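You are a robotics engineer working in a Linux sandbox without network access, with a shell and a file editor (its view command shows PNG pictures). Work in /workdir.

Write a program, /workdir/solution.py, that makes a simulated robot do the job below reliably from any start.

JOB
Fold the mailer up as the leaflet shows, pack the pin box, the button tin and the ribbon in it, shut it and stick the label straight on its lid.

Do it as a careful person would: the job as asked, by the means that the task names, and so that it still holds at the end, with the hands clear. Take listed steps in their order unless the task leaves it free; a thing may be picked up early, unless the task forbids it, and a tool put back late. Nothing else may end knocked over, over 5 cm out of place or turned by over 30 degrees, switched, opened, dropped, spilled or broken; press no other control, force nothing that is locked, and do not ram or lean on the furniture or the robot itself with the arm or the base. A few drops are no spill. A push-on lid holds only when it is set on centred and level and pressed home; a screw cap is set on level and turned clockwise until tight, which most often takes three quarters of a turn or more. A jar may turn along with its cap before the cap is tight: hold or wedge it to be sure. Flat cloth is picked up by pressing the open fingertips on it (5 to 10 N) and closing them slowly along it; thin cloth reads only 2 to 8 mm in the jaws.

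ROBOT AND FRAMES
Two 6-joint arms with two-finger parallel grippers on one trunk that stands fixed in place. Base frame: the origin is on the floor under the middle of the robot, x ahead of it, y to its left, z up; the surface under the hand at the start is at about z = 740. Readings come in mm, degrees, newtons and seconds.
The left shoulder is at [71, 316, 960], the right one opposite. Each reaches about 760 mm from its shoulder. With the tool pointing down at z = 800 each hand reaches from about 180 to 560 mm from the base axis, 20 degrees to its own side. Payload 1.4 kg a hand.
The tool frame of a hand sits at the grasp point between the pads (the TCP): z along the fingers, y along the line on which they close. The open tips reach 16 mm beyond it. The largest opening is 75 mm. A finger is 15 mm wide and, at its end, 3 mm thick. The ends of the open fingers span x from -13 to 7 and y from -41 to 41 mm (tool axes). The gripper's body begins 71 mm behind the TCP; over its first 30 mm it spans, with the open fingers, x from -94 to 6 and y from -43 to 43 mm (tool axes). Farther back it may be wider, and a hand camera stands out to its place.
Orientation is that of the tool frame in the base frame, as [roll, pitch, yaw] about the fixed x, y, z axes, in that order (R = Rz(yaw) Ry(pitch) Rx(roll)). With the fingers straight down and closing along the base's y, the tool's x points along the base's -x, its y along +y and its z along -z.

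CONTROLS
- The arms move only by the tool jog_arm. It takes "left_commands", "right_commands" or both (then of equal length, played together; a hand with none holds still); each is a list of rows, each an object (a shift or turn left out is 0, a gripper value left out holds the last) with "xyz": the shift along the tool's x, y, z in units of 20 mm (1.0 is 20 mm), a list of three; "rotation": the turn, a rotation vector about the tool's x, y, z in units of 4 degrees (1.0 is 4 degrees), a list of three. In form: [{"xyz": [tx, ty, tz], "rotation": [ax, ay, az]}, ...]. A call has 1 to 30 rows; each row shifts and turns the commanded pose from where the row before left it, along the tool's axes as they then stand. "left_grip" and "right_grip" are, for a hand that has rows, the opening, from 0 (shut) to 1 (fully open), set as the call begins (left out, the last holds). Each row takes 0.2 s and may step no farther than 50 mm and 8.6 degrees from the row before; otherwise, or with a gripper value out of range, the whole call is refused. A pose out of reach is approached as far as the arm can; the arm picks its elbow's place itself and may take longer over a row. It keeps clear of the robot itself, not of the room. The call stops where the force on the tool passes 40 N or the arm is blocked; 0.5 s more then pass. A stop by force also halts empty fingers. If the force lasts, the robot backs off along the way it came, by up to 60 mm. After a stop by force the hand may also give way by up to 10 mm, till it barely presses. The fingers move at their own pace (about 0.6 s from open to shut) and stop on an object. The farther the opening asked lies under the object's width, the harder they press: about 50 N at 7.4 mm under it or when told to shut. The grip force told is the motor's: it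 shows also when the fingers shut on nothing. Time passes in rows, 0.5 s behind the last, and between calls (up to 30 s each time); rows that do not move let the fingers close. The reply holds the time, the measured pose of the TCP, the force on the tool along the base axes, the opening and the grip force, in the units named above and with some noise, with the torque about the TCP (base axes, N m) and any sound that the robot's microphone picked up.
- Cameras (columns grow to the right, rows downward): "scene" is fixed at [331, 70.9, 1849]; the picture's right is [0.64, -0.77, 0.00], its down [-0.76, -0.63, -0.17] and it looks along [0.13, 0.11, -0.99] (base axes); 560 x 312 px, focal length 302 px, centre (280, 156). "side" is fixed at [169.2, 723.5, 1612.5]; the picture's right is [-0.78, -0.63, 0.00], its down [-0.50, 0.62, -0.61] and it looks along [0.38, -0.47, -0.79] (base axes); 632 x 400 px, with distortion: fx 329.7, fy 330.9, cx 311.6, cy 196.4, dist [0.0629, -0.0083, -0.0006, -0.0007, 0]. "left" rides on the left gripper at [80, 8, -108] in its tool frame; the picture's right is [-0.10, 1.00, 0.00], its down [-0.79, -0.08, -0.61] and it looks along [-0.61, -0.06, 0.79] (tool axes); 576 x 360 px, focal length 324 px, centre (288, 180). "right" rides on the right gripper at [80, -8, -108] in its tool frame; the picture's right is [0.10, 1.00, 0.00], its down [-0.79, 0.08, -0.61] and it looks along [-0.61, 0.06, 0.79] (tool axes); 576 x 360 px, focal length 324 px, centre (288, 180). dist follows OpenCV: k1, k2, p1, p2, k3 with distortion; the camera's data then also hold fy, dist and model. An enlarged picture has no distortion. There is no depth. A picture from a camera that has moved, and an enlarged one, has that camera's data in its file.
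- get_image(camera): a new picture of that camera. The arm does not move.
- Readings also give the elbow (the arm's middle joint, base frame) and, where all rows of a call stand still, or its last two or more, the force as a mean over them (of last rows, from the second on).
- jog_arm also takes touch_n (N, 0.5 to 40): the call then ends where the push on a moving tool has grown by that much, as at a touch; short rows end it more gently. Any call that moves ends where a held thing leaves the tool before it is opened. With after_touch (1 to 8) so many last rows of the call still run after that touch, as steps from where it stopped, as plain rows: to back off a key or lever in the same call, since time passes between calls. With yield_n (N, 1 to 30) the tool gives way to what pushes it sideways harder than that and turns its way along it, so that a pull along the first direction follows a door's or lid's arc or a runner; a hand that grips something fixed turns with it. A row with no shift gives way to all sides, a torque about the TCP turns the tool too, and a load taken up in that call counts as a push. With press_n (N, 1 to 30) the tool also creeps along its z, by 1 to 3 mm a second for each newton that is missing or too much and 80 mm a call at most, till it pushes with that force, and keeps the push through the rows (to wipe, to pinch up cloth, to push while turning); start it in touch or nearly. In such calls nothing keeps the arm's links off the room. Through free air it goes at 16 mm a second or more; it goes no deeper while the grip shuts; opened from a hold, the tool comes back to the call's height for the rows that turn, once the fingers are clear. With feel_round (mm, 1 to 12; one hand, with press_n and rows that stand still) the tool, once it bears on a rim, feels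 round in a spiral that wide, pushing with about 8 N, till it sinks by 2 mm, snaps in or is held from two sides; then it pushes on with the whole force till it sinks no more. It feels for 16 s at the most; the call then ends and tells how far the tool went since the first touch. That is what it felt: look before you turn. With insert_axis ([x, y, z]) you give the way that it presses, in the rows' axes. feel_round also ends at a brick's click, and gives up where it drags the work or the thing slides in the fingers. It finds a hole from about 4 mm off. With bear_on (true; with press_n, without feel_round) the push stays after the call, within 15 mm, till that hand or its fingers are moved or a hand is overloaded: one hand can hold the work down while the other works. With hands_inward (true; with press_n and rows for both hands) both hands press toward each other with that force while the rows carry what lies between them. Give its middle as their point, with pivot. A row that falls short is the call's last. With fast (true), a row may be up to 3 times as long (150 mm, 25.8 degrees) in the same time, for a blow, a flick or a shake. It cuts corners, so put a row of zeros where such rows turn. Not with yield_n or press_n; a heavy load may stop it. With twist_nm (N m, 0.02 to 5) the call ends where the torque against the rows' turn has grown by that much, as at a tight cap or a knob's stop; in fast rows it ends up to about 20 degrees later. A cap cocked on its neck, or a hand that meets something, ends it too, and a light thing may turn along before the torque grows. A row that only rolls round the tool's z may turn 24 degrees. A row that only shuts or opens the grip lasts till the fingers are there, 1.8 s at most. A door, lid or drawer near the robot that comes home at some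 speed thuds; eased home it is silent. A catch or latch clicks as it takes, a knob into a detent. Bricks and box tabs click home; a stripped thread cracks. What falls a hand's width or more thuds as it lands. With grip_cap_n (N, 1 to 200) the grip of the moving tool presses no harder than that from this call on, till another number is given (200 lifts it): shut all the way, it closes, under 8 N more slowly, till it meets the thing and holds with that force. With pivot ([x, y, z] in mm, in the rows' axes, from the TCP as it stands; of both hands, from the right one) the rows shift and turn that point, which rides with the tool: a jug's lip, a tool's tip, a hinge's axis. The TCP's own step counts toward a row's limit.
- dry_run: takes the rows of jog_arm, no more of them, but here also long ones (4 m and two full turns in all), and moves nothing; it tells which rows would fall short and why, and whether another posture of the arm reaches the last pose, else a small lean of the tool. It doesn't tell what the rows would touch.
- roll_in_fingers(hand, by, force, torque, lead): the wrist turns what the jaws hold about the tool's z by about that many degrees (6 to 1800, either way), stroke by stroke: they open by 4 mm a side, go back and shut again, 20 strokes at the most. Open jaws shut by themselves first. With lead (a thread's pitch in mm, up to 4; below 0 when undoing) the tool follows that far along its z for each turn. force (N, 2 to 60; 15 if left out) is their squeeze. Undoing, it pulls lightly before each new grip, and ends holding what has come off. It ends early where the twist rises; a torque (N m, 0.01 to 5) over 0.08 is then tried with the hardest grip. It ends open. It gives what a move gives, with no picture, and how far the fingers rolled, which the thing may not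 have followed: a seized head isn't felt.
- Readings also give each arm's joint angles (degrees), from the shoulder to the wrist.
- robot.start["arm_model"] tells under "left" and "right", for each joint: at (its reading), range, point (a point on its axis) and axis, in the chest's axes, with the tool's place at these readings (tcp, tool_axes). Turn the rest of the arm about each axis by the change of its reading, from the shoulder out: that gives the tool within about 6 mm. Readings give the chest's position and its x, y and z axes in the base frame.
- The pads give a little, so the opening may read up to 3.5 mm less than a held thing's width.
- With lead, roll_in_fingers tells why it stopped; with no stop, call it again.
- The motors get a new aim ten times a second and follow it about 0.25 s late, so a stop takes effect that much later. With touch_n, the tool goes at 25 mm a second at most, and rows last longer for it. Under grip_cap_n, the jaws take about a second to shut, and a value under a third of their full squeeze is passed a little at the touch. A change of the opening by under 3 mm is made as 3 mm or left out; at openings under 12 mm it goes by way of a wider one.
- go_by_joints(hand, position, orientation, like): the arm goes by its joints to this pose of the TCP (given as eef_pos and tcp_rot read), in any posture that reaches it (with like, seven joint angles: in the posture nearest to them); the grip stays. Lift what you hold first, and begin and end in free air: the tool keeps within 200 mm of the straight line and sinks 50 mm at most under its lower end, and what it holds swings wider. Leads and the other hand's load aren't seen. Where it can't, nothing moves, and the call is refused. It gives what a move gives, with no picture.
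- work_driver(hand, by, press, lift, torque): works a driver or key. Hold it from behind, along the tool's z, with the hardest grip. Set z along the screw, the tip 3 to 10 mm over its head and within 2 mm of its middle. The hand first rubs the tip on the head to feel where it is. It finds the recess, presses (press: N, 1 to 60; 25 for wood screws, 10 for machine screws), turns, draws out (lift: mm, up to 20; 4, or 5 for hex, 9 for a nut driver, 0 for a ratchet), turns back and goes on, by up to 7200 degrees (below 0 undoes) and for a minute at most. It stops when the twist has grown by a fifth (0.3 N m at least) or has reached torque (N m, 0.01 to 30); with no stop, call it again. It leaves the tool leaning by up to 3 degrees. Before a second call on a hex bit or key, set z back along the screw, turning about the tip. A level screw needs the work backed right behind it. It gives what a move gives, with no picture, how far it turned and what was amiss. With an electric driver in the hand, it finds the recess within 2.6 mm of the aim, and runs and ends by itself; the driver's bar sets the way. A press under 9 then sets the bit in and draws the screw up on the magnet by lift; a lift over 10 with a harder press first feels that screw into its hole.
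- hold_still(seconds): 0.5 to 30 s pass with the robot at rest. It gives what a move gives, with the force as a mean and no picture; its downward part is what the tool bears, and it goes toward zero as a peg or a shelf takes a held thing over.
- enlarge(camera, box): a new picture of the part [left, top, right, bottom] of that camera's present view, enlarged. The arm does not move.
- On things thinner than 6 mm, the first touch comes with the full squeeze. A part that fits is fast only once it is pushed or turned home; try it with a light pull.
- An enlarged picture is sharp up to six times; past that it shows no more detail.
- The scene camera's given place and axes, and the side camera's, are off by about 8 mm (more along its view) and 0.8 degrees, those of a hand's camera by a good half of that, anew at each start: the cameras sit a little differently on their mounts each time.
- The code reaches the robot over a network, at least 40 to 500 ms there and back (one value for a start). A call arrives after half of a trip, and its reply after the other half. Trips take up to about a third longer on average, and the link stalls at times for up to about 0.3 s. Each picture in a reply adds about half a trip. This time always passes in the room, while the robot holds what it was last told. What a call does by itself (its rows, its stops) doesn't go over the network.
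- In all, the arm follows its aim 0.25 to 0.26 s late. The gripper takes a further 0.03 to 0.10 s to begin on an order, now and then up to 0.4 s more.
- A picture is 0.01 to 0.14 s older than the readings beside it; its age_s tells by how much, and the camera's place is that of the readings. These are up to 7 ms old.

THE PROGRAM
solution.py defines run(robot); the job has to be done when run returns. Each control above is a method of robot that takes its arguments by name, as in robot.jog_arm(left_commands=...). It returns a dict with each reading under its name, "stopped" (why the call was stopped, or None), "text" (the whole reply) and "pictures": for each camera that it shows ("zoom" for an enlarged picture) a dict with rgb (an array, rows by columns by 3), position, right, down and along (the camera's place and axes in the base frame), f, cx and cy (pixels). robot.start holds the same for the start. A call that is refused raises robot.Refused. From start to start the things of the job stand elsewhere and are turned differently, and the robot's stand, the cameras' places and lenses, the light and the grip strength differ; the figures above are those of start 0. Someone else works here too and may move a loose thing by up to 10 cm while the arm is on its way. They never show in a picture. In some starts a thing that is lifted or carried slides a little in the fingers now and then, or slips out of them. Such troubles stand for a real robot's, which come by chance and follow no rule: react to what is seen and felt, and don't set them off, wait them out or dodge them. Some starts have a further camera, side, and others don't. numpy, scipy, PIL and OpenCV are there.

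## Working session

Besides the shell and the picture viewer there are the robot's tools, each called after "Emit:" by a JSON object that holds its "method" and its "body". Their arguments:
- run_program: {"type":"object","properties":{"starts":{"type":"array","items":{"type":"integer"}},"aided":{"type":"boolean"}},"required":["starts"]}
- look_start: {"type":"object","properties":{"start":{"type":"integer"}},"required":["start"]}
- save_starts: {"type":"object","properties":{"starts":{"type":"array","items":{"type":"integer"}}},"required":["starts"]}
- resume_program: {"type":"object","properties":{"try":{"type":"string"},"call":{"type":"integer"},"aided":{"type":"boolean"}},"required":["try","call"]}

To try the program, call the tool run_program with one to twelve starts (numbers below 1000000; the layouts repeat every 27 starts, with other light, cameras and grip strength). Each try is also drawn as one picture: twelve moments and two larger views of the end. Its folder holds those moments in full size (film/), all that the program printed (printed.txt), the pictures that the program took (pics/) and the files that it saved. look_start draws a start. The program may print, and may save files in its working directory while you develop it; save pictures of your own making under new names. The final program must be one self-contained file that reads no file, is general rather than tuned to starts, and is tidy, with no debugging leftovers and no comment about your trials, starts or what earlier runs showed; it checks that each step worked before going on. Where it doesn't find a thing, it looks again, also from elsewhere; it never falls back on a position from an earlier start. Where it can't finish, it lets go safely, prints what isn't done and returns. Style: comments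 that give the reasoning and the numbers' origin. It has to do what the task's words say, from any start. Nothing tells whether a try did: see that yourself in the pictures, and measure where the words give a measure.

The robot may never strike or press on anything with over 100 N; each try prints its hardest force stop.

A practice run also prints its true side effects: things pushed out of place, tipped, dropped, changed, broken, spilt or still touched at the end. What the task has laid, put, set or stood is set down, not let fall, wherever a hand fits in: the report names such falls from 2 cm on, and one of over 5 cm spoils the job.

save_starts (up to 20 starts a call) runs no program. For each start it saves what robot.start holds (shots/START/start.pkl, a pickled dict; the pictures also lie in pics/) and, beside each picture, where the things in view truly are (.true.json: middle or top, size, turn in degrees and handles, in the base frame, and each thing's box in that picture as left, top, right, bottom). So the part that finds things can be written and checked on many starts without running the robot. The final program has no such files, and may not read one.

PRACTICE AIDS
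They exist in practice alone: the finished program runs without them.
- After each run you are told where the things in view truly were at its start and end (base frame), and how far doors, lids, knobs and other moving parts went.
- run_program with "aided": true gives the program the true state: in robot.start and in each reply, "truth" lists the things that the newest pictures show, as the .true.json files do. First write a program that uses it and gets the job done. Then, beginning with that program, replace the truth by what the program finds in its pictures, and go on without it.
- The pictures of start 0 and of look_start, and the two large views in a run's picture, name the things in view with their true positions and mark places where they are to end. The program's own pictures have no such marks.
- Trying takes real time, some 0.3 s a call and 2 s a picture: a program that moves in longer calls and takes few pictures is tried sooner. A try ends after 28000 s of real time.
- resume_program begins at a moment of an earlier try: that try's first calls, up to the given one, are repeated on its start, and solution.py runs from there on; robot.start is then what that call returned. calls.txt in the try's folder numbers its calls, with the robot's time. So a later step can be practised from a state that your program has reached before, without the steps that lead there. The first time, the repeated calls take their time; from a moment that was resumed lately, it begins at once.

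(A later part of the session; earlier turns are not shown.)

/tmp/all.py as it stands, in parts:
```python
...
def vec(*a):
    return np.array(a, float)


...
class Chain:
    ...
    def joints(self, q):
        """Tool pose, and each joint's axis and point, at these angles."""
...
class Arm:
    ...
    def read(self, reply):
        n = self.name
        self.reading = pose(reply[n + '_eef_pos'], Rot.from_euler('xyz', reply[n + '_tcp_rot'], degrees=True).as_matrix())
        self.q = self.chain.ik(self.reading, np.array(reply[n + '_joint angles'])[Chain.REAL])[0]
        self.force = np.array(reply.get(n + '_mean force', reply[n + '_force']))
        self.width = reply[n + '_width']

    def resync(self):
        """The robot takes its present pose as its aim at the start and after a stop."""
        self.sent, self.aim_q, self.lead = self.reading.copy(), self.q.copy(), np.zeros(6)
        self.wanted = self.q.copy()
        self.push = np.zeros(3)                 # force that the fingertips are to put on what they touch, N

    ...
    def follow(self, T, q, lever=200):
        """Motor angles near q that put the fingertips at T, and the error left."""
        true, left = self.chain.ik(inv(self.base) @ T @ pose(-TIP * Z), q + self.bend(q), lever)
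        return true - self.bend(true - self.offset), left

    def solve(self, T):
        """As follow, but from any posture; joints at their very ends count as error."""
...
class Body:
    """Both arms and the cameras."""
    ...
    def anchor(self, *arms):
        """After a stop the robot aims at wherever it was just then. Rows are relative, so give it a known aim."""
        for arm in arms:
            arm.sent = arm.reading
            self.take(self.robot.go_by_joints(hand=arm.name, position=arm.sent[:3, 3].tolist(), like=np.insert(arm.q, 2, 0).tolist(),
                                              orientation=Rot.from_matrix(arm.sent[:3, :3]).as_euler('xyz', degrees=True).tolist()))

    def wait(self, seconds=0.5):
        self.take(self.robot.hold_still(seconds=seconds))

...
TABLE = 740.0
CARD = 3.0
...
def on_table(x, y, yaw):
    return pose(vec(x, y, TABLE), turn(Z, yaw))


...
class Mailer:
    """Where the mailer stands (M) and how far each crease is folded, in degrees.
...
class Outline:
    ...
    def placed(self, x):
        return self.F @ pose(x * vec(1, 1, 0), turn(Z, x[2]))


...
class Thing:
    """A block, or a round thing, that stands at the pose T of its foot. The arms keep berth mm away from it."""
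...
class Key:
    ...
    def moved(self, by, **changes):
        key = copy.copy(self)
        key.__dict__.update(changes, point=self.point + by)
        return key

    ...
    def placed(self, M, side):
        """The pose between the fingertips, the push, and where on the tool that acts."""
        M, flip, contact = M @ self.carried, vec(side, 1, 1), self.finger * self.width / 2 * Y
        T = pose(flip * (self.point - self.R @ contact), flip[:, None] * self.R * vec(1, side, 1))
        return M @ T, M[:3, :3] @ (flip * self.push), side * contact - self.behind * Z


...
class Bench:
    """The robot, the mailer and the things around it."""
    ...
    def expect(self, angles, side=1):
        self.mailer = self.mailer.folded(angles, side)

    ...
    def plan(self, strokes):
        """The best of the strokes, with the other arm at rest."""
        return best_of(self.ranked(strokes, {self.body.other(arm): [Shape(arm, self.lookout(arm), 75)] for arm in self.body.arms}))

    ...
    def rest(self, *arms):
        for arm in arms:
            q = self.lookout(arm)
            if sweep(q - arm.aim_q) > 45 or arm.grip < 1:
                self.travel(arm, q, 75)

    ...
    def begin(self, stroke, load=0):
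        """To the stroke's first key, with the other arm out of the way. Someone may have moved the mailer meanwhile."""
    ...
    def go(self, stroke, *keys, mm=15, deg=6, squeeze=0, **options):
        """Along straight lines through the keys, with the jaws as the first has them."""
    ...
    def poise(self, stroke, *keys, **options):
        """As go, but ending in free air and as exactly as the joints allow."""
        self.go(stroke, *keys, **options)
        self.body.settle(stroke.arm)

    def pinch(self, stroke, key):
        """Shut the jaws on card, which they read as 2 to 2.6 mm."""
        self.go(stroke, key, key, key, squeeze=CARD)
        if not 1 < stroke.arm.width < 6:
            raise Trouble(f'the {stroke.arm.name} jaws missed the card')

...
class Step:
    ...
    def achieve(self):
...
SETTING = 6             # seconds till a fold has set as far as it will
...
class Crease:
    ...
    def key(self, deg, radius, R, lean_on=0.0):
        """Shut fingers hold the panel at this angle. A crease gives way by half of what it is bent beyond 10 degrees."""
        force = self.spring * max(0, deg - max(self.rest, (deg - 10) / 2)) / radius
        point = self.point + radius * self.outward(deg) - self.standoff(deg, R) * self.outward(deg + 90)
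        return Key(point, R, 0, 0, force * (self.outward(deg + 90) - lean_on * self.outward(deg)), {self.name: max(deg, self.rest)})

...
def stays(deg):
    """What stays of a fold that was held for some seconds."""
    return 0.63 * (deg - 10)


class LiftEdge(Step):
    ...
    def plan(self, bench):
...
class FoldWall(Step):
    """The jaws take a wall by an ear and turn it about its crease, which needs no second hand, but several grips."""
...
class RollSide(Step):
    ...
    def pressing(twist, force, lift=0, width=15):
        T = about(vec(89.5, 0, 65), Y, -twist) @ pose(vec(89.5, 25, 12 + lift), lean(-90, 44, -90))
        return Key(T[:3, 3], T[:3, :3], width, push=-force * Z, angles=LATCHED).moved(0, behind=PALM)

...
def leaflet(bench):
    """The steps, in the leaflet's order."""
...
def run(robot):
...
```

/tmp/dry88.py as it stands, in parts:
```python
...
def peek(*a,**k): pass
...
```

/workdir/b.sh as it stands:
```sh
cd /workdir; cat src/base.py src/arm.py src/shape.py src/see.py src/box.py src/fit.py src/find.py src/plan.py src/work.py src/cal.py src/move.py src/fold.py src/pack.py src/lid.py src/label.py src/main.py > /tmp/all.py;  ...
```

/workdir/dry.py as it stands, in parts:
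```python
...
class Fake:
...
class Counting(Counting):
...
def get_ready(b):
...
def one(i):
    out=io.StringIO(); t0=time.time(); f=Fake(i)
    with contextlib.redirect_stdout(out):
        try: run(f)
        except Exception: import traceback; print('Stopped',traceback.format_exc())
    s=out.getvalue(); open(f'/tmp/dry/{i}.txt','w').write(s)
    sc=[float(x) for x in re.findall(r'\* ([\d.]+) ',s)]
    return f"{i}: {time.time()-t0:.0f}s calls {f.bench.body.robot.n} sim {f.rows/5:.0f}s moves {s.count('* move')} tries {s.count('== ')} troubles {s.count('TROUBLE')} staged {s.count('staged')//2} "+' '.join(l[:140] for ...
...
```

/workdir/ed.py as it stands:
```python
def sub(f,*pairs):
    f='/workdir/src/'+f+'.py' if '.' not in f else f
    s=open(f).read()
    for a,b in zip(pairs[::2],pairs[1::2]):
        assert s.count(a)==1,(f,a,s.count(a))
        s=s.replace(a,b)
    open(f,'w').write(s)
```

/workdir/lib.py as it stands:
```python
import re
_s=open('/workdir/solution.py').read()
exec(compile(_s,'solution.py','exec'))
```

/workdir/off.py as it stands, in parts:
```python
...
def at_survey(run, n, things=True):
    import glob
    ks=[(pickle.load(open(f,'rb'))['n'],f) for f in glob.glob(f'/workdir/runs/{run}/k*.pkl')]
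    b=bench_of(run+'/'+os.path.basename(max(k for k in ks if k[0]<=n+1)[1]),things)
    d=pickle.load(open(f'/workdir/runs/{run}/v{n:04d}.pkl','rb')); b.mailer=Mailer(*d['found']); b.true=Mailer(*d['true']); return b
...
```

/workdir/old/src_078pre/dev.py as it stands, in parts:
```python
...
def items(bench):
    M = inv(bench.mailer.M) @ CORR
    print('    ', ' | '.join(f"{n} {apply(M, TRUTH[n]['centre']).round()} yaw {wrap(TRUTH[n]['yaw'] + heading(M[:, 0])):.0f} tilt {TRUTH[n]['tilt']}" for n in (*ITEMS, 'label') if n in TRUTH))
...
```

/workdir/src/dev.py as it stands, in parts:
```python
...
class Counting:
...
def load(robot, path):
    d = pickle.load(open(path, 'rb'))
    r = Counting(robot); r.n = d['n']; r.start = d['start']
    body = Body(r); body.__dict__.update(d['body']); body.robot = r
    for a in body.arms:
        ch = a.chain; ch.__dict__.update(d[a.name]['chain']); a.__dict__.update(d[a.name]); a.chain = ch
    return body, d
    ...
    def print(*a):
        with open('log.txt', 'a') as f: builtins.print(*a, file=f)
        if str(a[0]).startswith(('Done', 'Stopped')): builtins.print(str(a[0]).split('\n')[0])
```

View /workdir/m1.png

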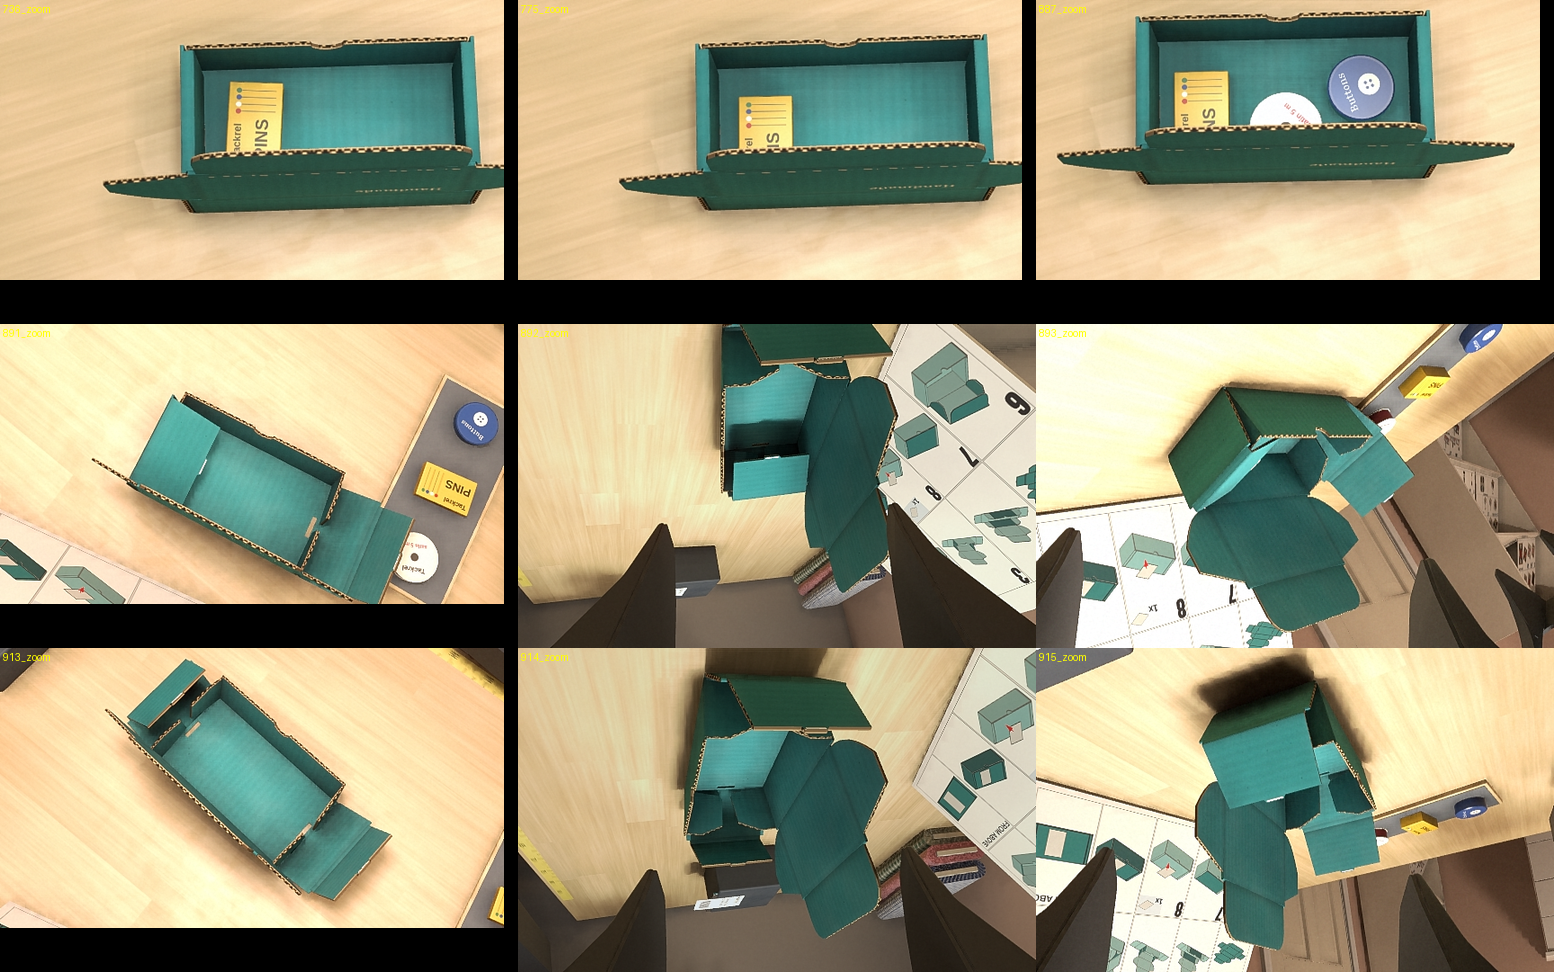

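```bash
cd /workdir && X='[rl][fb]e' W=130 ./lf 088_start301 "fold up the back wall #0" "lift the left inner" | head -60; echo;  X='[rl][fb]e' W=130 ./lf 088_start303 "fold up the back wall #0" "lift the right inner" | head -50; ./pv 3 0.9 088_start304/247 088_start304/252 088_start304/254
```

```text
== fold up the back wall #0 call 94
 here inf free 26 best 23 after 0
 * move [305 80] -90 x1 left 1 {u: -124, toward: 0, tilt: 0} 
 <110> 0.58 at [267 80] -110 |
 <113> 0.64 at [267 80] -110 |
 * move [305 80] -90 x1 left 1 {u: -124, toward: 0, tilt: 0} 
 <131> 0.59 at [271 81] -107 |
 <134> 0.67 at [271 81] -107 |
 * move [305 80] -90 x1 left 1 {u: -124, toward: 0, tilt: 0} 
 <151> 0.60 at [272 81] -106 |
 <154> 0.68 at [272 81] -106 |
 * move [305 80] -90 x1 left 1 {u: -124, toward: 0, tilt: 0} 
 <172> 0.58 at [275 81] -104 |
 <175> 0.68 at [275 81] -104 |
 here 31 free 26 best 22 after 0
 * move [305 80] -90 x1 left 1 {u: -124, toward: 0, tilt: 0} 
 <191> 0.59 at [276 81] -104 |
 <194> 0.66 at [276 81] -104 |
 * move [305 80] -90 x1 left 1 {u: -124, toward: 0, tilt: 0} 
 <212> 0.59 at [279 80] -102 |
 <215> 0.67 at [279 80] -102 |
 * move [305 80] -90 x1 left 1 {u: -124, toward: 0, tilt: 0} 
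 <230> 0.59 at [280 80] -102 |
 <233> 0.68 at [280 80] -102 |
 * move [305 80] -90 x1 left 1 {u: -124, toward: 0, tilt: 0} 
 <251> 0.59 at [281 80] -101 |
 * 27 right 1 (24, 1, ([[1, 63], [47, 26]])) table:6 things:5 aimtrunk:7 card:5
 [265] held tip [109 54 38 ] w 2 f [-3 1 -7]: B=61 | M -5 0 -1 
 <272> 0.58 at [282 86] -102 | B=30
== fold up the back wall #1 call 272
 * 9 left -1 (48, -1, ([[36, 142], [24, -39]])) reach:4 things:4
 [284] held tip [97 17 36] w 2 f [-0 1 -12]: B=138 | M 7 -20 -4 
 <291> 0.64 at [283 75] -98 | B=77
== lift the right inner wall #0 call 292
 here inf free 3 best 3 after 1
 * move [395 120] -75 x0 left 1 {u: -124, toward: 0, tilt: 0} 
 <311> 0.35 at [324 107] -98 | B=74
 <316> 0.61 at [323 108] -99 | B=74
 * move [395 120] -75 x1 left 1 {u: 124, toward: 180, tilt: 0} 
 <335> 0.47 at [365 114] -73 | B=71
 * move [395 120] -75 x1 left 1 {u: 124, toward: 180, tilt: 0} 
 <353> 0.44 at [380 114] -71 | B=70
 * 3 left 1 {deg: 50, tilt: 8} reach:10 card:5
 [365] tipped tip [161 -30 7] w 54 f [-2 0 -18]: B=71 RI=51 | M -2 -0 0 
 <371> 0.46 at [379 116] -71 | B=69 RI=20
== lift the left inner wall #0 call 372

== fold up the back wall #0 call 97
 here 31 free 25 best 25 after 1
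 * move [395 -40] -90 x1 left 1 {u: -124, toward: 180, tilt: 0} 
 <115> 0.53 at [406 -53] -92 |
 * 25 left -1 (16, 1, ([[12, 73], [30, 44]])) table:6
 [129] held tip [104 39 35] w 2 f [-2 3 -6]: B=67 | M -3 -13 -4 
 <136> 0.41 at [394 -50] -97 | B=34
== fold up the back wall #1 call 136
 * 22 left -1 (24, 1, ([[34, 79], [28, 28]])) table:8 card:4
 [146] held tip [109 44 37 ] w 2 f [-1 1 -4]: B=77 | M -0 0 2 
 <153> 0.41 at [392 -49] -97 | B=39
== fold up the back wall #2 call 153
 * 30 left -1 (32, 1, ([[40, 91], [52, 38]])) card:-3
 [168] held tip [106 33 35] w 2 f [-3 4 -8]: B=83 | M -16 -25 -11 tilt 1 
 <175> 0.41 at [373 -34] -104 | B=42 rw=3(1)
 <179> 0.44 at [373 -34] -104 | B=42 rw=3(1)
== fold up the back wall #3 call 179
 here 33 free 6 best 5 after 1
 * move [395 -40] -90 x1 left 1 {u: -124, toward: 180, tilt: 0} 
 <192> 0.42 at [379 -39] -98 | B=41 rw=3(1)
 * move [395 -40] -90 x1 left 1 {u: -124, toward: 180, tilt: 0} 
 <210> 0.43 at [379 -39] -98 | B=41 rw=4(1)
 * move [395 -40] -90 x1 left 1 {u: -124, toward: 180, tilt: 0} 
 <228> 0.43 at [379 -39] -98 | B=41 rw=4(1)
 * move [395 -40] -90 x1 left 1 {u: -124, toward: 180, tilt: 0} 
 <246> 0.43 at [380 -39] -97 | B=41 rw=4(1)
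 here 30 free 6 best 4 after 0
 * move [425 0] -75 x1 left 1 {u: -124, toward: 180, tilt: 0} 
 <264> 0.42 at [397 -6] -87 | B=39 rw=4
 * move [425 0] -75 x1 left 1 {u: -124, toward: 180, tilt: 0} 
 <282> 0.41 at [397 -6] -87 | B=39 rw=4
 <285> 0.44 at [397 -6] -87 | B=39 rw=3
 * move [425 0] -75 x1 left 1 {u: -124, toward: 180, tilt: 0} 
 <303> 0.41 at [399 -6] -86 | B=39 rw=3
 <306> 0.45 at [399 -6] -86 | B=39 rw=3
 * move [425 0] -75 x1 left 1 {u: -124, toward: 180, tilt: 0} 
 <324> 0.43 at [400 -6] -86 | B=39 rw=3
 * 5 left -1 (56, -1, ([[52, 160], [4, -52]])) reach:8 table:9 things:9 card:8
 [338] held tip [99 18 32] w 2 f [-2 3 -15]: B=149 LO=2 | M -0 -27 -7 tilt 1 
 <345> 0.50 at [410 -9] -82 | B=85
== lift the right inner wall #0 call 346
```

View /workdir/m1.png

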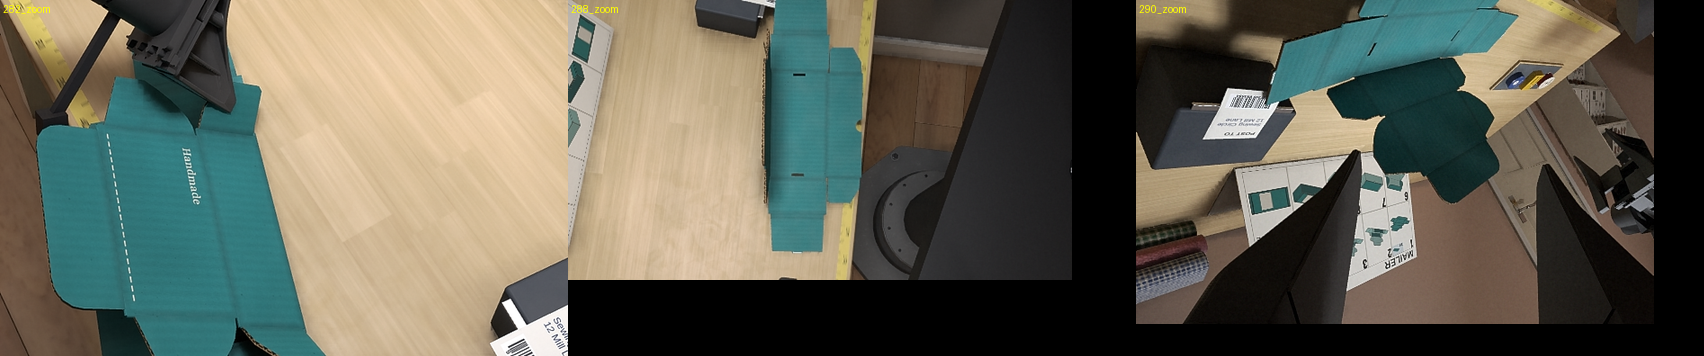

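```bash
cd /workdir && for i in 19 18 26 20 5; do echo "--- $i"; grep -v "^Not done" /tmp/dry/$i.txt | cut -c1-150 | awk '/TROUBLE/{print; exit} {print}' | tail -7; done; cat src/lid.py | sed -n '/class Shut/,$p'; cat src/fit.py | sed -n '/def agreement/,$p'
```

```text
--- 19
== lift the right back ear #0 call 2 real 1084 cpu 652
  * 3.7 left 1 {deg: 60, tilt: 16} 
  <> [359.  32.] -83  rbe=20
== fold up the back wall #0 call 12 real 1084 cpu 653
  here inf free 28.2 best inf after 5
  TROUBLE the hands have no room for it
--- 18
  <> [372.  -5.] -99  B=90 lbe=17
== lift the right inner wall #0 call 50 real 1079 cpu 647
  here inf free 6.3 best 9.6 after 5
  * move [425.   0.] -105 x1.0 left 1 {u: -124, toward: 0, tilt: 0} card:4
  <> [417.  -1.] -104  B=90 lbe=17
  * 7.7 left 1 {deg: 50, tilt: 16} reach:0 card:3
  TROUBLE the left arm cannot reach its work
--- 26
== lift the right inner wall #0 call 49 real 1375 cpu 905
  * 6.3 right 1 {deg: 50, tilt: 24} 
  <> [358. -41.] -73  B=90 rbe=-4 lbe=24 RI=20
== lift the left inner wall #0 call 58 real 1376 cpu 906
  here inf free 6.3 best 7.3 after 17
  * move [365. 120.] -105 x0.7 left 1 {u: 124, toward: 180, tilt: 15} card:6
  TROUBLE the left arm cannot reach its work
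--- 20
  * move [365. 240.] -60 x1.0 left 1 {u: -124, toward: -20, tilt: 0} 
  <> [361. 238.] -62  B=84 rbe=30
  * 4.9 left 1 {deg: 50, tilt: 16} card:7
  <> [361. 238.] -62  B=84 rbe=30 RI=20
== lift the left inner wall #0 call 66 real 1191 cpu 745
  here inf free 4.9 best inf after 14
  TROUBLE the hands have no room for it
--- 5
  * 4.6 left -1 {u: 10, slant: 8, most: 108} reach:6
  * 4.6 right 1 {v: -20, toward: 0, tilt: 45} 
  <> [394. 200.] -90  F=90 B=90 T=62 rfe=90 lfe=90 rbe=90 lbe=90 RO=90 
== shut the lid #0 call 406 real 543 cpu 265
  * 5.0 right 1 {u: 40, pitch: 46} reach:10
  * 5.0 left -1 {v: -20, toward: 0, tilt: 45} 
  TROUBLE the right arm cannot reach its work
class Shut(Step):
    """One finger brings the lid down while the other bends the flap in. The flap clears the front wall only when it is
    bent to 107 degrees, and reaches that wall with the lid at 57. A lid that is not tucked in springs up again."""
    loose, others, flush = ['lid'], [{'lid': lid, 'tuck flap': 72} for lid in (0, 25, 50)], False

    def done(self):
        return self.flush and self.bench.angle('lid') > 84

    def plan(self, bench):
        lid, flap = bench.angle('lid'), bench.angle('tuck flap')

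        def make(**how):
            above = astride(lid, flap, out=28, **how).moved(8 * Z, push=0 * Z, width=62)
            keys = [above.moved(vec(0, -25, 50)), above, astride(max(lid, 8), 82, out=32, **how).moved(0, width=62)]
            steps = (20, 88), (32, 90), (44, 92), (45, 102), (46, 112), (47, 122), (55, 122), (63, 122)
            keys += [astride(max(lid, deg), bent, **how) for deg, bent in steps]
            home = [on_lid(max(lid, deg), force=force, **how) for deg, force in ((70, 3), (80, 4), (90, 5), (90, 14))]
            return (keys if lid < 65 else [home[0].back(45), home[0].back(8)]) + home + [home[-1].moved(z * Z, push=0 * Z) for z in (0, 45)]

        strokes = variants(bench.body.arms, make, ['tuck flap', 'front wall', 'lid'], u=around(0, 20, 0, 2), pitch=around(30, 8, 2, 2))
        return bench.plan_pair(strokes, on_side_wall)

    def do(self, stroke, holder):
        bench, keys = self.bench, stroke.keys
        with bench.pressed(holder):
            bench.approach(stroke)
            bench.poise(stroke, keys[1])
            bench.go(stroke, keys[2], mm=8)
            if not bench.insist(stroke, *keys[3:-6], grip_cap_n=10):
                raise Trouble('the lid met something on its way down')
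            for key in keys[-6:-2]:
                bench.go(stroke, key, mm=8)
            # A flap or wing that stood on the contents would leave the fingertip 9 mm higher.
            self.flush = bench.fingertip(stroke, key.finger)[2] < key.point[2] + 4.5
            peek(bench, f'{key.point} {key.push}', stroke, key.finger) #dev
            bench.go(stroke, *keys[-2:], mm=8)
            bench.expect({'lid': 90, 'tuck flap': 90})
    def agreement(self, mailer, cameras, pics, scale):
        """How many edge points agree, less one for each 25 pixels of card left out or of wood covered."""
        total = 0
        for camera, pic in zip(cameras, pics):
            covered = np.zeros(pic.evidence.shape, np.uint8)
            for name, F in mailer.frames.items():
                c = apply(inv(camera) @ F, PANELS[name].shape)
                cv2.fillPoly(covered, [np.int32(pic.centre + pic.f * c[:, :2] / np.maximum(c[:, 2:], 20))], 1)
            wrong = (pic.evidence > 0).sum() - pic.evidence[covered > 0].sum()
            total += self.match(mailer, camera, pic, scale)[-1].sum() - wrong / 25
        return total

    def fit(self, guess, doubts, pics, scales=(24, 14, 8, 4, 2, 1.2)):
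        """Move the mailer, its creases and the cameras till the rim lies on the edges seen.

        doubts are the expected errors of guess: x, y, yaw, then each panel's angle.
        Gives how many edge points agree, the mailer and the cameras' poses."""
        n = len(doubts)
        spread = np.concatenate([doubts] + [pic.doubts for pic in pics])
        x = np.zeros(len(spread))
        for scale in np.repeat(scales, 3):
            M = shifted(guess.M @ pose(0 * Z, turn(Z, x[2])), vec(x[0], x[1], 0))
            mailer = Mailer(M, {name: guess.angles[name] + change for name, change in zip(self.names, x[3:n])})
            hinges = [(M[:3, 3], Z)] + [(apply(F, PANELS[name].hinge), F[:3, :3] @ PANELS[name].axis) for name, F in mailer.frames.items()]
            at, axis = map(np.array, zip(*hinges))
            A, b, cameras = np.diag(spread ** -2), -x * spread ** -2, []
            for k, pic in enumerate(pics):
                own = slice(n + 6 * k, n + 6 * k + 6)
                cameras.append(pic.T @ nudge(x[own]))
                R, eye = cameras[k][:3, :3], cameras[k][:3, 3]
                P, away, panel, miss, trust = self.match(mailer, cameras[k], pic, scale)
                J = np.zeros((len(P), len(x)))
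                J[:, :2] = away[:, :2]
                J[:, 2:n] = np.radians(cross(P, away) @ axis.T - away @ cross(axis, at).T)
                J[:, 3:n] *= self.carries[panel]
                J[:, own] = -np.c_[away @ R, np.radians(cross(P - eye, away) @ R)]
                # Neighbouring points share their errors, so each counts for a fraction only.
                JW = J.T * trust / (2 + 1.2 * scale) ** 2
                A, b = A + JW @ J, b - JW @ miss
            x += np.linalg.solve(A, b)
        return self.agreement(mailer, cameras, pics, 2), mailer, cameras

    def search(self, guesses, pics, loose):
        """As fit, from the best of the guesses; the mailer may have been moved far, and the creases named in loose may
        have any angle. Gives the mailer and the share of the edges seen that it explains."""
        doubts = np.r_[15, 15, 6, [6 if name in loose else 1.5 for name in self.names]]
        edges = max(300, sum(len(pic.edges[0]) for pic in pics))
        better = functools.partial(max, key=lambda found: found[0])
        best = better([self.fit(guess, doubts, pics) for guess in guesses])
        for guess in (guesses[0].folded({'floor': deg}) for deg in (0, guesses[0].angles['back wall'])):
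            if best[0] > 0.35 * edges:
                break
            middle = guess.points(PANELS).mean(0)
            card = np.argwhere(largest(pics[0].evidence > 0))[::9, ::-1]
            shift = pics[0].on_level(card, middle[2]).mean(0) - middle if len(card) else 0 * Z
            for M in [guess.M] + [shifted(about(middle, Z, yaw) @ guess.M, shift) for yaw in (0, 20, -20, 40, -40)]:
                best = better(best, self.fit(Mailer(M, guess.angles), doubts, pics))
        for name in loose:
            _, mailer, cameras = best
            others = [mailer.folded({name: deg}) for deg in range(-20, 125, 10) if abs(deg - mailer.angles[name]) > 7]
            scores = [self.agreement(other, cameras, pics, 7) for other in others]
            if max(scores) > self.agreement(mailer, cameras, pics, 7) + 2:
                found = self.fit(others[np.argmax(scores)], doubts, pics, (8, 4, 2, 1.2))
                best = found if found[0] > best[0] + 6 else best
        return best[1], best[0] / edges


RIM = Rim()
```

```bash
cd /workdir && cat > e.py <<'E'
from ed import sub
sub('dev', """    bench.span = d['span']
""", """    bench.span = d['span']
    if SURVEY:
        bench.mailer = Mailer(*pickle.load(open(f"/workdir/runs/{RESUME.split('/')[0]}/v{SURVEY:04d}.pkl", 'rb'))['found'])
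        body.robot.n = SURVEY; body.wait(); body.anchor(*body.arms)
        for a in body.arms: a.resync()
""", "STOP = None; RESUME = None", "STOP = None; RESUME = None; SURVEY = None")
E
PYTHONPATH=. python3 e.py; cat > exp.py <<'E'
STOP = 1; RESUME = '088_start304/k00.pkl'; SURVEY = 233
def _do(self, stroke):
    bench, keys = self.bench, stroke.keys
    top = int(np.argmax([key.angles[self.name] for key in keys]))
    bench.begin(stroke)
    bench.poise(stroke, keys[1])
    bench.pinch(stroke, keys[2].moved(0, push=-Z))
    bench.go(stroke, *keys[2:top + 1], squeeze=CARD)
    bench.body.wait(SETTING)
    for k in keys[top:-2]:
        bench.go(stroke, k, squeeze=CARD); peek(bench, str(np.round(list(k.angles.values()))), stroke, size=200)
    bench.go(stroke, keys[-2], keys[-2]); peek(bench, 'open', stroke, size=200)
    bench.go(stroke, keys[-1]); peek(bench, 'away', stroke, size=200)
    bench.expect({**keys[-1].angles, self.name: min(90, stays(keys[top].angles[self.name]))}, stroke.side)
FoldWall.do = _do
E
sh b.sh
```

```text
(no output)
```

Emit:
{"method": "resume_program", "body": {"try": "088_start304", "call": 233, "aided": true}}

```text
start 304: the program ran to its end; ended at 476 s after 54 calls; force stops 0; side effects: none; picture: runs/089_start304/film.png
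truly, at the start (base frame, mm): mailer middle [436.0, 233.0, 741.0], turned -160.0 degrees; pin box middle [369.0, 557.0, 756.0], turned 24.0 degrees; mailer inside top [437.0, 230.0, 743.0], turned -160.0 degrees; button tin middle [392.0, 482.0, 756.0], turned 6.0 degrees; ribbon middle [345.0, 631.0, 756.0], turned 38.0 degrees; label middle [568.0, -115.0, 815.0], turned -82.0 degrees; mailer right back ear middle [358.0, 122.0, 741.0], turned to 0.0 degrees (shut 90.0, open 0.0); mailer right lid wing middle [391.0, 50.0, 741.0], turned to 0.0 degrees (shut 90.0, open 0.0); mailer right inner wall middle [256.0, 169.0, 741.0], turned to -0.0 degrees (shut 90.0, open 0.0); mailer right wall top middle [287.0, 180.0, 741.0], turned to -0.0 degrees (shut 90.0, open 0.0); mailer right outer wall middle [319.0, 191.0, 741.0], turned to -0.0 degrees (shut 90.0, open 0.0); parts board middle [369.0, 557.0, 744.0], turned 18.0 degrees; mailer lid middle [489.0, 85.0, 741.0], turned to -0.0 degrees (shut 90.0, open 0.0); mailer back wall middle [463.0, 158.0, 741.0], turned to -0.0 degrees (shut 90.0, open 0.0); mailer right front ear middle [305.0, 269.0, 741.0], turned to -0.0 degrees (shut 90.0, open 0.0); mailer tuck flap middle [514.0, 15.0, 741.0], turned to -0.0 degrees (shut 90.0, open 0.0)
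truly, at the end (base frame, mm): mailer middle [429.0, 74.0, 768.0], turned -68.0 degrees; pin box middle [369.0, 557.0, 756.0], turned 24.0 degrees; mailer inside top [432.0, 76.0, 770.0], turned -68.0 degrees; button tin middle [392.0, 482.0, 756.0], turned 6.0 degrees; ribbon middle [345.0, 631.0, 756.0], turned 38.0 degrees; label middle [568.0, -115.0, 814.0], turned -82.0 degrees; mailer left lid wing middle [433.0, 208.0, 856.0], turned to 5.6 degrees (shut 90.0, open 0.0); mailer right inner wall middle [498.0, -98.0, 813.0], turned to 1.1 degrees (shut 90.0, open 0.0); mailer left inner wall middle [358.0, 249.0, 743.0], turned to 2.2 degrees (shut 90.0, open 0.0); mailer right front ear middle [397.0, -56.0, 789.0], turned to 0.5 degrees (shut 90.0, open 0.0); mailer right wall top middle [486.0, -69.0, 803.0], turned to 1.7 degrees (shut 90.0, open 0.0); mailer tuck flap middle [473.0, 129.0, 948.0], turned to 0.0 degrees (shut 90.0, open 0.0); mailer left wall top middle [370.0, 219.0, 744.0], turned to 2.0 degrees (shut 90.0, open 0.0); mailer left back ear middle [436.0, 200.0, 776.0], turned to -8.1 degrees (shut 90.0, open 0.0); parts board middle [369.0, 557.0, 744.0], turned 18.0 degrees; mailer right outer wall middle [474.0, -38.0, 794.0], turned to 4.5 degrees (shut 90.0, open 0.0)
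truly, parts that move: mailer right back ear turns from 90 (shut) to 0 (open) degrees: 0 at the start, 0 to 0 on the way, 0 at the end; mailer right lid wing turns from 90 (shut) to 0 (open) degrees: 0 at the start, 0 to 0 on the way, 0 at the end; mailer right inner wall turns from 90 (shut) to 0 (open) degrees: -0 at the start, -0 to 1.1 on the way, 1.1 at the end; mailer right wall top turns from 90 (shut) to 0 (open) degrees: -0 at the start, -0 to 1.7 on the way, 1.7 at the end; mailer right outer wall turns from 90 (shut) to 0 (open) degrees: -0 at the start, -0 to 4.5 on the way, 4.5 at the end; mailer lid turns from 90 (shut) to 0 (open) degrees: -0 at the start, -1.7 to 1.2 on the way, -1.1 at the end; mailer back wall turns from 90 (shut) to 0 (open) degrees: -0 at the start, -0 to 147.7 on the way, 86.5 at the end; mailer right front ear turns from 90 (shut) to 0 (open) degrees: -0 at the start, -0 to 0.5 on the way, 0.5 at the end
Stopped: the mailer cannot be made out.
```

```bash
cd /workdir && W=170 ./lf 089_start304 "fold up" | head -20; ./pv 4 0.7 $(grep -o "^  \[[0-9]*\]" runs/089_start304/log.txt | tr -d ' []' | tail -8 | sed 's#^#089_start304/#')
```

```text
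== fold up the back wall #0 call 237
 * 4 left -1 (56, -1, ([[53, 160], [6, -50]])) reach:8 card:8
 [252] [0 160 -50] tip [95 21 32] w 2 f [0 0 -13 ]: B=148 lfe=2 lbe=-43 LO=3 | M 3 -30 -12 tilt 2 
 [254] [0 160 -50] tip [95 21 32] w 2 f [0 0 -12]: B=148 lfe=2 lbe=-43 LO=3 | M 3 -30 -12 tilt 2 
 [256] [0 151 -50] tip [97 27 35] w 2 f [2 -1 -9 ]: B=140 lbe=-39 | M 0 -33 -15 
 [258] [0 142 -36] tip [103 28 32] w 2 f [2 -1 -7 ]: B=134 lbe=-23 lw=4 | M -7 -40 -19 tilt 1 
 [260] [0 133 -22] tip [108 28 29] w 2 f [1 -1 -5]: B=129 lfe=4 lbe=-10 LO=4 lw=15 | M -9 -41 -19 tilt 4 
 [262] [0 124 -15] tip [109 31 31] w 2 f [1 -0 -4]: B=123 lfe=3 lbe=-7 LO=5 LT=3 lw=19 | M -7 -35 -17 tilt 8 
 [264] [0 116 -1] tip [111 43 38] w 2 f [-0 -0 -5]: B=118 LID=-2 lbe=-6 LO=5 LT=10 LI=2 lw=19 | M 3 -3 -4 tilt 16 
 [266] [0 107 6] tip [110 51 41] w 2 f [1 -2 -3]: B=110 LID=-2 lbe=-5 LO=4 LT=12 LI=3 lw=20 | M 9 19 4 tilt 19 
 [268] [0 98 13] tip [113 56 43] w 2 f [0 -2 -3]: B=101 LID=-2 lbe=-4 LO=4 LT=11 LI=4 lw=21 | M 11 41 14 tilt 18 
 [270] open tip [111 47 40] w 48 f [-0 -0 0]: B=86 lbe=-8 LO=4 LT=2 LI=2 lw=6 | M 11 38 14 tilt 11 
 [272] away tip [152 28 34] w 48 f [-1 0 -0]: B=86 lbe=-8 LO=4 LT=2 LI=2 lw=6 | M 5 34 15 tilt 11 
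 <277> -0.02 at [425 70] -70 | tip=0(11) B=87 lbe=-8 LO=-1(4) lw=4
 <281> 0.11 at [427 71] -69 | tip=2(11) F=9 B=89 rfe=49(0) lfe=-17 lbe=-6 RO=31(4) LO=-5 lw=27(6)
 <284> 0.13 at [427 71] -69 | tip=3(11) F=6 B=90 LID=-4 rfe=47(0) lfe=-20 rbe=-6 lbe=-7 RO=31(4) LO=-7 rw=7 lw=27(6)
 <287> 0.11 at [427 71] -69 | tip=3(11) F=6 B=90 LID=-4 rfe=46(0) lfe=-20 lbe=-7 RO=32(4) LO=-7 rw=8 lw=27(6)
Stopped: the mailer cannot be made out.
```

View /workdir/m1.png

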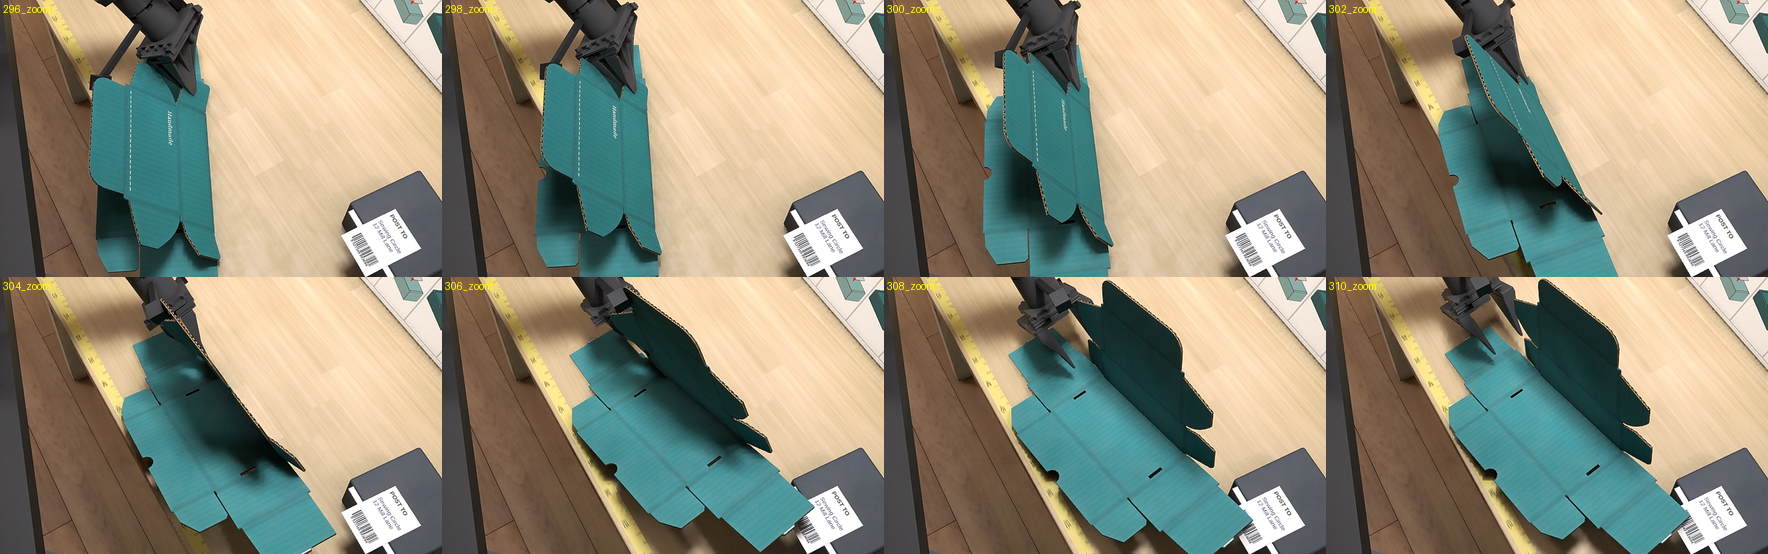

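```bash
cd /workdir; echo "STOP = None" > exp.py; cat > e.py <<'E'
from ed import sub
sub('move', "print('  TROUBLE', trouble) #dev", "print('  TROUBLE', trouble, whence(trouble)) #dev")
sub('dev', "def why(", """def whence(e):
    import traceback
    return '@' + '>'.join(f.name for f in traceback.extract_tb(e.__traceback__)[2:]) + ' ' + ([f.line for f in traceback.extract_tb(e.__traceback__)][-2:][0] or '')[:70]
def why(""")
E
PYTHONPATH=. python3 e.py; sh b.sh
cat > dry1.py <<'E'
# dry1.py run survey_call step_index [stop]: kinematic run from a saved survey
import sys; A=sys.argv[1:]; sys.argv=sys.argv[:1]; __name__='x'
exec(open('/workdir/dry.py').read())
import glob
def state(run,n):
    ks=[(pickle.load(open(f,'rb'))['n'],f) for f in glob.glob(f'/workdir/runs/{run}/k*.pkl')]
    f=Fake(int(run.split('start')[1])%27); path=max(k for k in ks if k[0]<=n+1)[1]; f.start=pickle.load(open(path,'rb'))['start']
    body,d=load(f,path); b=Bench(body); b.ground=TABLE; b.span=d['span']; b.table=d['table']; f.bench=b
    b.things,b.packed=({n: Thing(*v) for n, v in d[k].items()} for k in ('things', 'packed'))
    b.mailer=Mailer(*pickle.load(open(f'/workdir/runs/{run}/v{n:04d}.pkl','rb'))['found']); return b
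if A:
    b=state(A[0],int(A[1]))
    for st in leaflet(b)[int(A[2]):int(A[3]) if A[3:] else int(A[2])+1]:
        try: st.achieve()
        except Trouble as e: print('Stopped',e); break
E
python3 dry1.py 088_start306 692 11 | cut -c1-170 | head; python3 - <<'E' 2>&1 | tail -30
import sys; sys.argv=['x']
exec(open('/workdir/dry1.py').read())
f=Fake(18); b=Bench(Body(Counting(f))); get_ready(b); b.mailer=Mailer(on_table(417,-1,-104),{'back wall':90,'left back ear':17}); b.rest(*b.body.arms)
st=leaflet(b)[1]; st.tries=1
try: st.achieve()
except Trouble as e: print(e)
sc,s=st.plan(b); a=s.arm;q=None
for key in s.keys:
    T=key.placed(b.mailer.M,s.side)[0]; q,l=a.solve(T) if q is None else a.follow(T,q); print(q,round(l,1))
E
sed -n '/def ik/,/^$/p' src/base.py
```

```text
== roll the right inner wall over #0 call 693 real 0 cpu 0
  * 5.5 right 1 {pitch: 42, v: 15} card:3 touched:5
  * 5.5 left -1 {u: 55, tilt: 42} card:4
  <> [461. 242.] -74  F=90 B=90 rfe=90 lfe=86 rbe=90 lbe=89 RO=90 LO=47
== lift the right inner wall #0 call 2 real 0 cpu 1
  here inf free 6.3 best 6.3 after 3
  * move [455.  40.] -105 x1.0 left 1 {u: -124, toward: 0, tilt: 0} card:4
  <> [449.  34.] -105  B=90 lbe=17
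  * 6.3 left 1 {deg: 50, tilt: 24} 
  <> [449.  34.] -105  B=90 lbe=17 RI=20
[ 57.6  60.8  51.8  49.9 108.2  39.5] 0.0
[ 57.6  63.9  55.2  43.5 108.2  39.5] 0.0
[ 57.6  64.3  55.5  42.8 108.2  39.5] 0.0
[ 57.6  64.2  55.6  42.7 108.2  39.5] 0.0
[52.9 52.4 79.2 20.  94.6 39.8] 0.0
[47.6 46.9 95.  -0.3 80.3 42.6] 0.0
[ 42.3  47.1 106.  -21.6  66.   48.5] 0.0
[ 41.4  37.7 110.1 -16.1  65.3  47.8] 0.0
    def ik(self, T, q, lever=200):
        """Joint angles for T near q, and what is left of the error (mm; a turn counts at this lever)."""
        q, last = np.array(q, float), np.inf
        for i in range(40):
            F, ax, pt = self.joints(q)
            e = np.r_[T[:3, 3] - F[:3, 3], lever * cv2.Rodrigues(T[:3, :3] @ F[:3, :3].T)[0].ravel()]
            left = np.linalg.norm(e)
            if left < 0.05 or (i > 8 and left > 0.995 * last):
                break
            last = left
            J = np.vstack([cross(ax, F[:3, 3] - pt).T, lever * ax.T])
            damp = lever ** 2 / 400 * np.eye(6)
            dq = np.degrees(np.linalg.solve(J.T @ J + damp, J.T @ e))
            pinned = ((q <= self.lo) & (dq < 0)) | ((q >= self.hi) & (dq > 0))
            if pinned.any():
                J[:, pinned] = 0
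                dq = np.degrees(np.linalg.solve(J.T @ J + damp, J.T @ e))
            q = np.clip(q + dq * min(1, 25 / (np.abs(dq).max() + 1e-9)), self.lo, self.hi)
        return q, left
```

```bash
cd /workdir && sed -i 's/    out=io.StringIO(); t0=time.time(); f=Fake(i)/    global rng; rng=np.random.default_rng([int(os.environ.get("SEED",0)),i]); out=io.StringIO(); t0=time.time(); f=Fake(i)/' dry.py; cat > t.py <<'E'
from off import *
b=at_survey('088_start306',736); st=leaflet(b)[11]; sc,s,h=st.plan(b); a=s.arm;q=None
for key in s.keys[:7]+[st.pressing(t,15) for t in (-3,0,6,12,16,18)]+s.keys[8:]:
    T=key.placed(b.mailer.M,s.side)[0]; q,l=a.solve(T) if q is None else a.follow(T,q); print(q,round(l,1))
for q2 in (2,5,10,15,20,25,30,40,50):
    T,ax,pt=a.chain.joints(vec(0,60,q2,0,90,0)); print(q2,np.linalg.norm(pt[3]-pt[1]).round(1),end='; ')
E
python3 t.py; grep -A12 "fold in the right front ear #0" runs/084_start101/log.txt | cut -c1-120 | head -8;  X='[rl][fb]e' W=150 ./lf 088_start299 "fold up the front wall #0" "fold up the back" | head -20; X='[rl][fb]e|[RL][OTI]' W=150 ./lf 088_start312 "shut the lid #0" "lay the" | head -20; sed -n 276,286p runs/088_start299/calls.txt | tr '\n' ';'
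```

```text
[ 23.8  54.8 101.6 -46.2  54.6  60.2] 0.0
[ 29.9  56.5  98.1 -45.7  60.2  62.8] 0.0
[ 36.6  59.5  91.4 -43.1  66.6  65.4] 0.0
[44.3 56.8 73.9 -2.9 88.  42.6] 0.0
[ 50.3  68.9  44.4  26.7 107.   32.2] 0.0
[ 50.6  71.4  42.3  27.5 108.8  31.1] 0.0
[ 49.7  69.1  49.8  20.8 106.4  31.7] 0.0
[ 50.2  74.1  43.1  22.3 110.2  29.5] 0.0
[ 50.7  76.2  38.6  26.1 112.4  28.3] 0.0
[ 51.6  82.8  24.9  35.9 116.7  25.9] 0.0
[ 52.4  85.6  19.4  40.2 121.   23.3] 5.4
[ 53.   82.   26.9  37.9 123.9  21.8] 13.8
[ 53.3  82.   27.1  38.4 125.3  21. ] 16.8
[ 50.7  75.3  38.2  27.4 112.4  28.3] 0.0
[ 50.6  72.4  30.3  38.2 112.3  28.3] 0.0
2 513.5; 5 514.7; 10 515.9; 15 516.2; 20 515.5; 25 513.7; 30 511.1; 40 502.8; 50 490.6; == fold in the right front ear #0 call 415 real 1113 cpu 231
  here inf free 3.4 best 10.5 after 13
  * move [425. 240.] -60 x1.0 right 1 {u: 35, tilt: 42} 
  <419> 0.40 at [383. 201.] -82 err 0.1 -0.0 -0.0 
  TROUBLE the right arm cannot reach its work
  <433> 0.44 at [399. 205.] -79 err 0.1 -0.3 0.0 | F=63 B=84 rfe=22 rbe=-7 lbe=-12 RI=24 LI=22 lw=4
== fold in the right front ear #1 call 433 real 1154 cpu 238
  here inf free 3.3 best 8.2 after 8
== fold up the front wall #0 call 259
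 * 32 left -1 (16, -1, ([[1, 45], [43, 50]])) card:3
 [273] held tip [97 -54 41] w 2 f [1 -1 -4]: F=42 B=75 LI=22 | M 12 2 -2 
 <280> 0.58 at [421 -20] -91 | F=23 B=76 RI=20 LI=21
== fold up the front wall #1 call 280
 * 10 right 1 (32, 1, ([[34, 142], [14, -49]])) reach:7 trunk:5 card:4 aimtrunk:3
 (285) stopped in row 3 (right hand): the force on the tool passed its limit at 40 N (the readings are from after the stop)
 TROUBLE an arm was stopped on its way
 <294> 0.58 at [421 -20] -91 | F=23 B=76 RI=20 LI=20
== fold up the front wall #2 call 294
 * 10 left -1 (56, -1, ([[34, 126], [28,-6]])) 
 [308] held tip [106 -17 32] w 2 f [0 -1 -7]: F=124 B=75 LI=18 | M -1 21 5 
 <315> 0.57 at [395 -28] -103 | F=72 B=76 RI=20 LI=20
 <318> 0.62 at [395 -28] -103 | F=72 B=76 RI=20 LI=20
== fold up the back wall #0 call 319
== shut the lid #0 call 958
 * 2 right 1 {u: 0, pitch: 46} 
 * 2 left -1 {v: -20, toward: 0, tilt: 45} 
 [978] 2 [0 -16 146] [-0 -1 -2] tip [-1 -15 148] w 44 f [-0 -1 -2]: F=90 LID=13 T=94 rw=93 lw=93 | M -0 -1 -0.4
 [981] 1 [0 -31 130] [-1 -1 -4 ] tip [-2 -32 132] w 44 f [-0 -1 -3]: LID=28 T=94 rw=93 lw=93 | M -0 -1 -0.3
 [988] 5 [0 -43 110] [1 1 -0] tip [1 -46 109] w 44 f [1 1 0]: F=90 LID=45 T=91 rw=93 lw=93 | M -0 -1 -0.4
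 [994] 4 [0 -40 105] [-0 2 -4] tip [0 -38 107] w 40 f [0 0 -2]: F=90 LID=44 T=106 rw=93 lw=93 | M -0 -0 -0.1
 [1000] 4 [0 -36 100] [1 2 -1] tip [2 -37 98] w 37 f [1 2 -1 ]: F=90 LID=47 T=111 rw=93 lw=93 | M -0 -0 0.2
 [1007] 5 [0 -31 96] [3 -1 0] tip [0 -29 98] w 33 f [3 -2 0]: F=90 LID=43 T=124 rw=93 lw=93 | M -0 -0 0.2
 [1011] 2 [0 -35 85] [0 0 -2] tip [1 -35 87 ] w 30 f [-2 3 -6]: F=90 LID=52 T=125 rw=93 lw=93 | M -0 -0 0.2
 [1013] 0 [0 -37 73] [0 1 -2] tip [0 -37 75] w 30 f [-0 1 -2]: F=90 LID=60 T=125 rw=93 lw=93 | M -0 -0 0.2
 (1017) stopped in row 2 (right hand): the force on the tool passed its limit at 46 N (the readings are from after the stop)
 [1021] [0 -24 68] [0 -0 -14] tip [2 -23 66] w 39 f [0 -0 -12]: F=89 LID=92 T=88 lw=89 | M -0 -0 0.2
 <1030> 0.45 at [440 -45] -90 | F=90 B=92 LID=90 T=91 rw=94 lw=94(89)
== lay the label on the lid #0 call 1031
276 515.5 s jog_arm;277 518.7 s jog_arm;278 518.9 s enlarge;279 519.1 s enlarge;280 519.3 s enlarge;281 529.9 s jog_arm;282 533.4 s jog_arm;283 533.5 s enlarge;284 533.7 s enlarge;285 535.2 s jog_arm;286 536.0 s go_by_joints;
```

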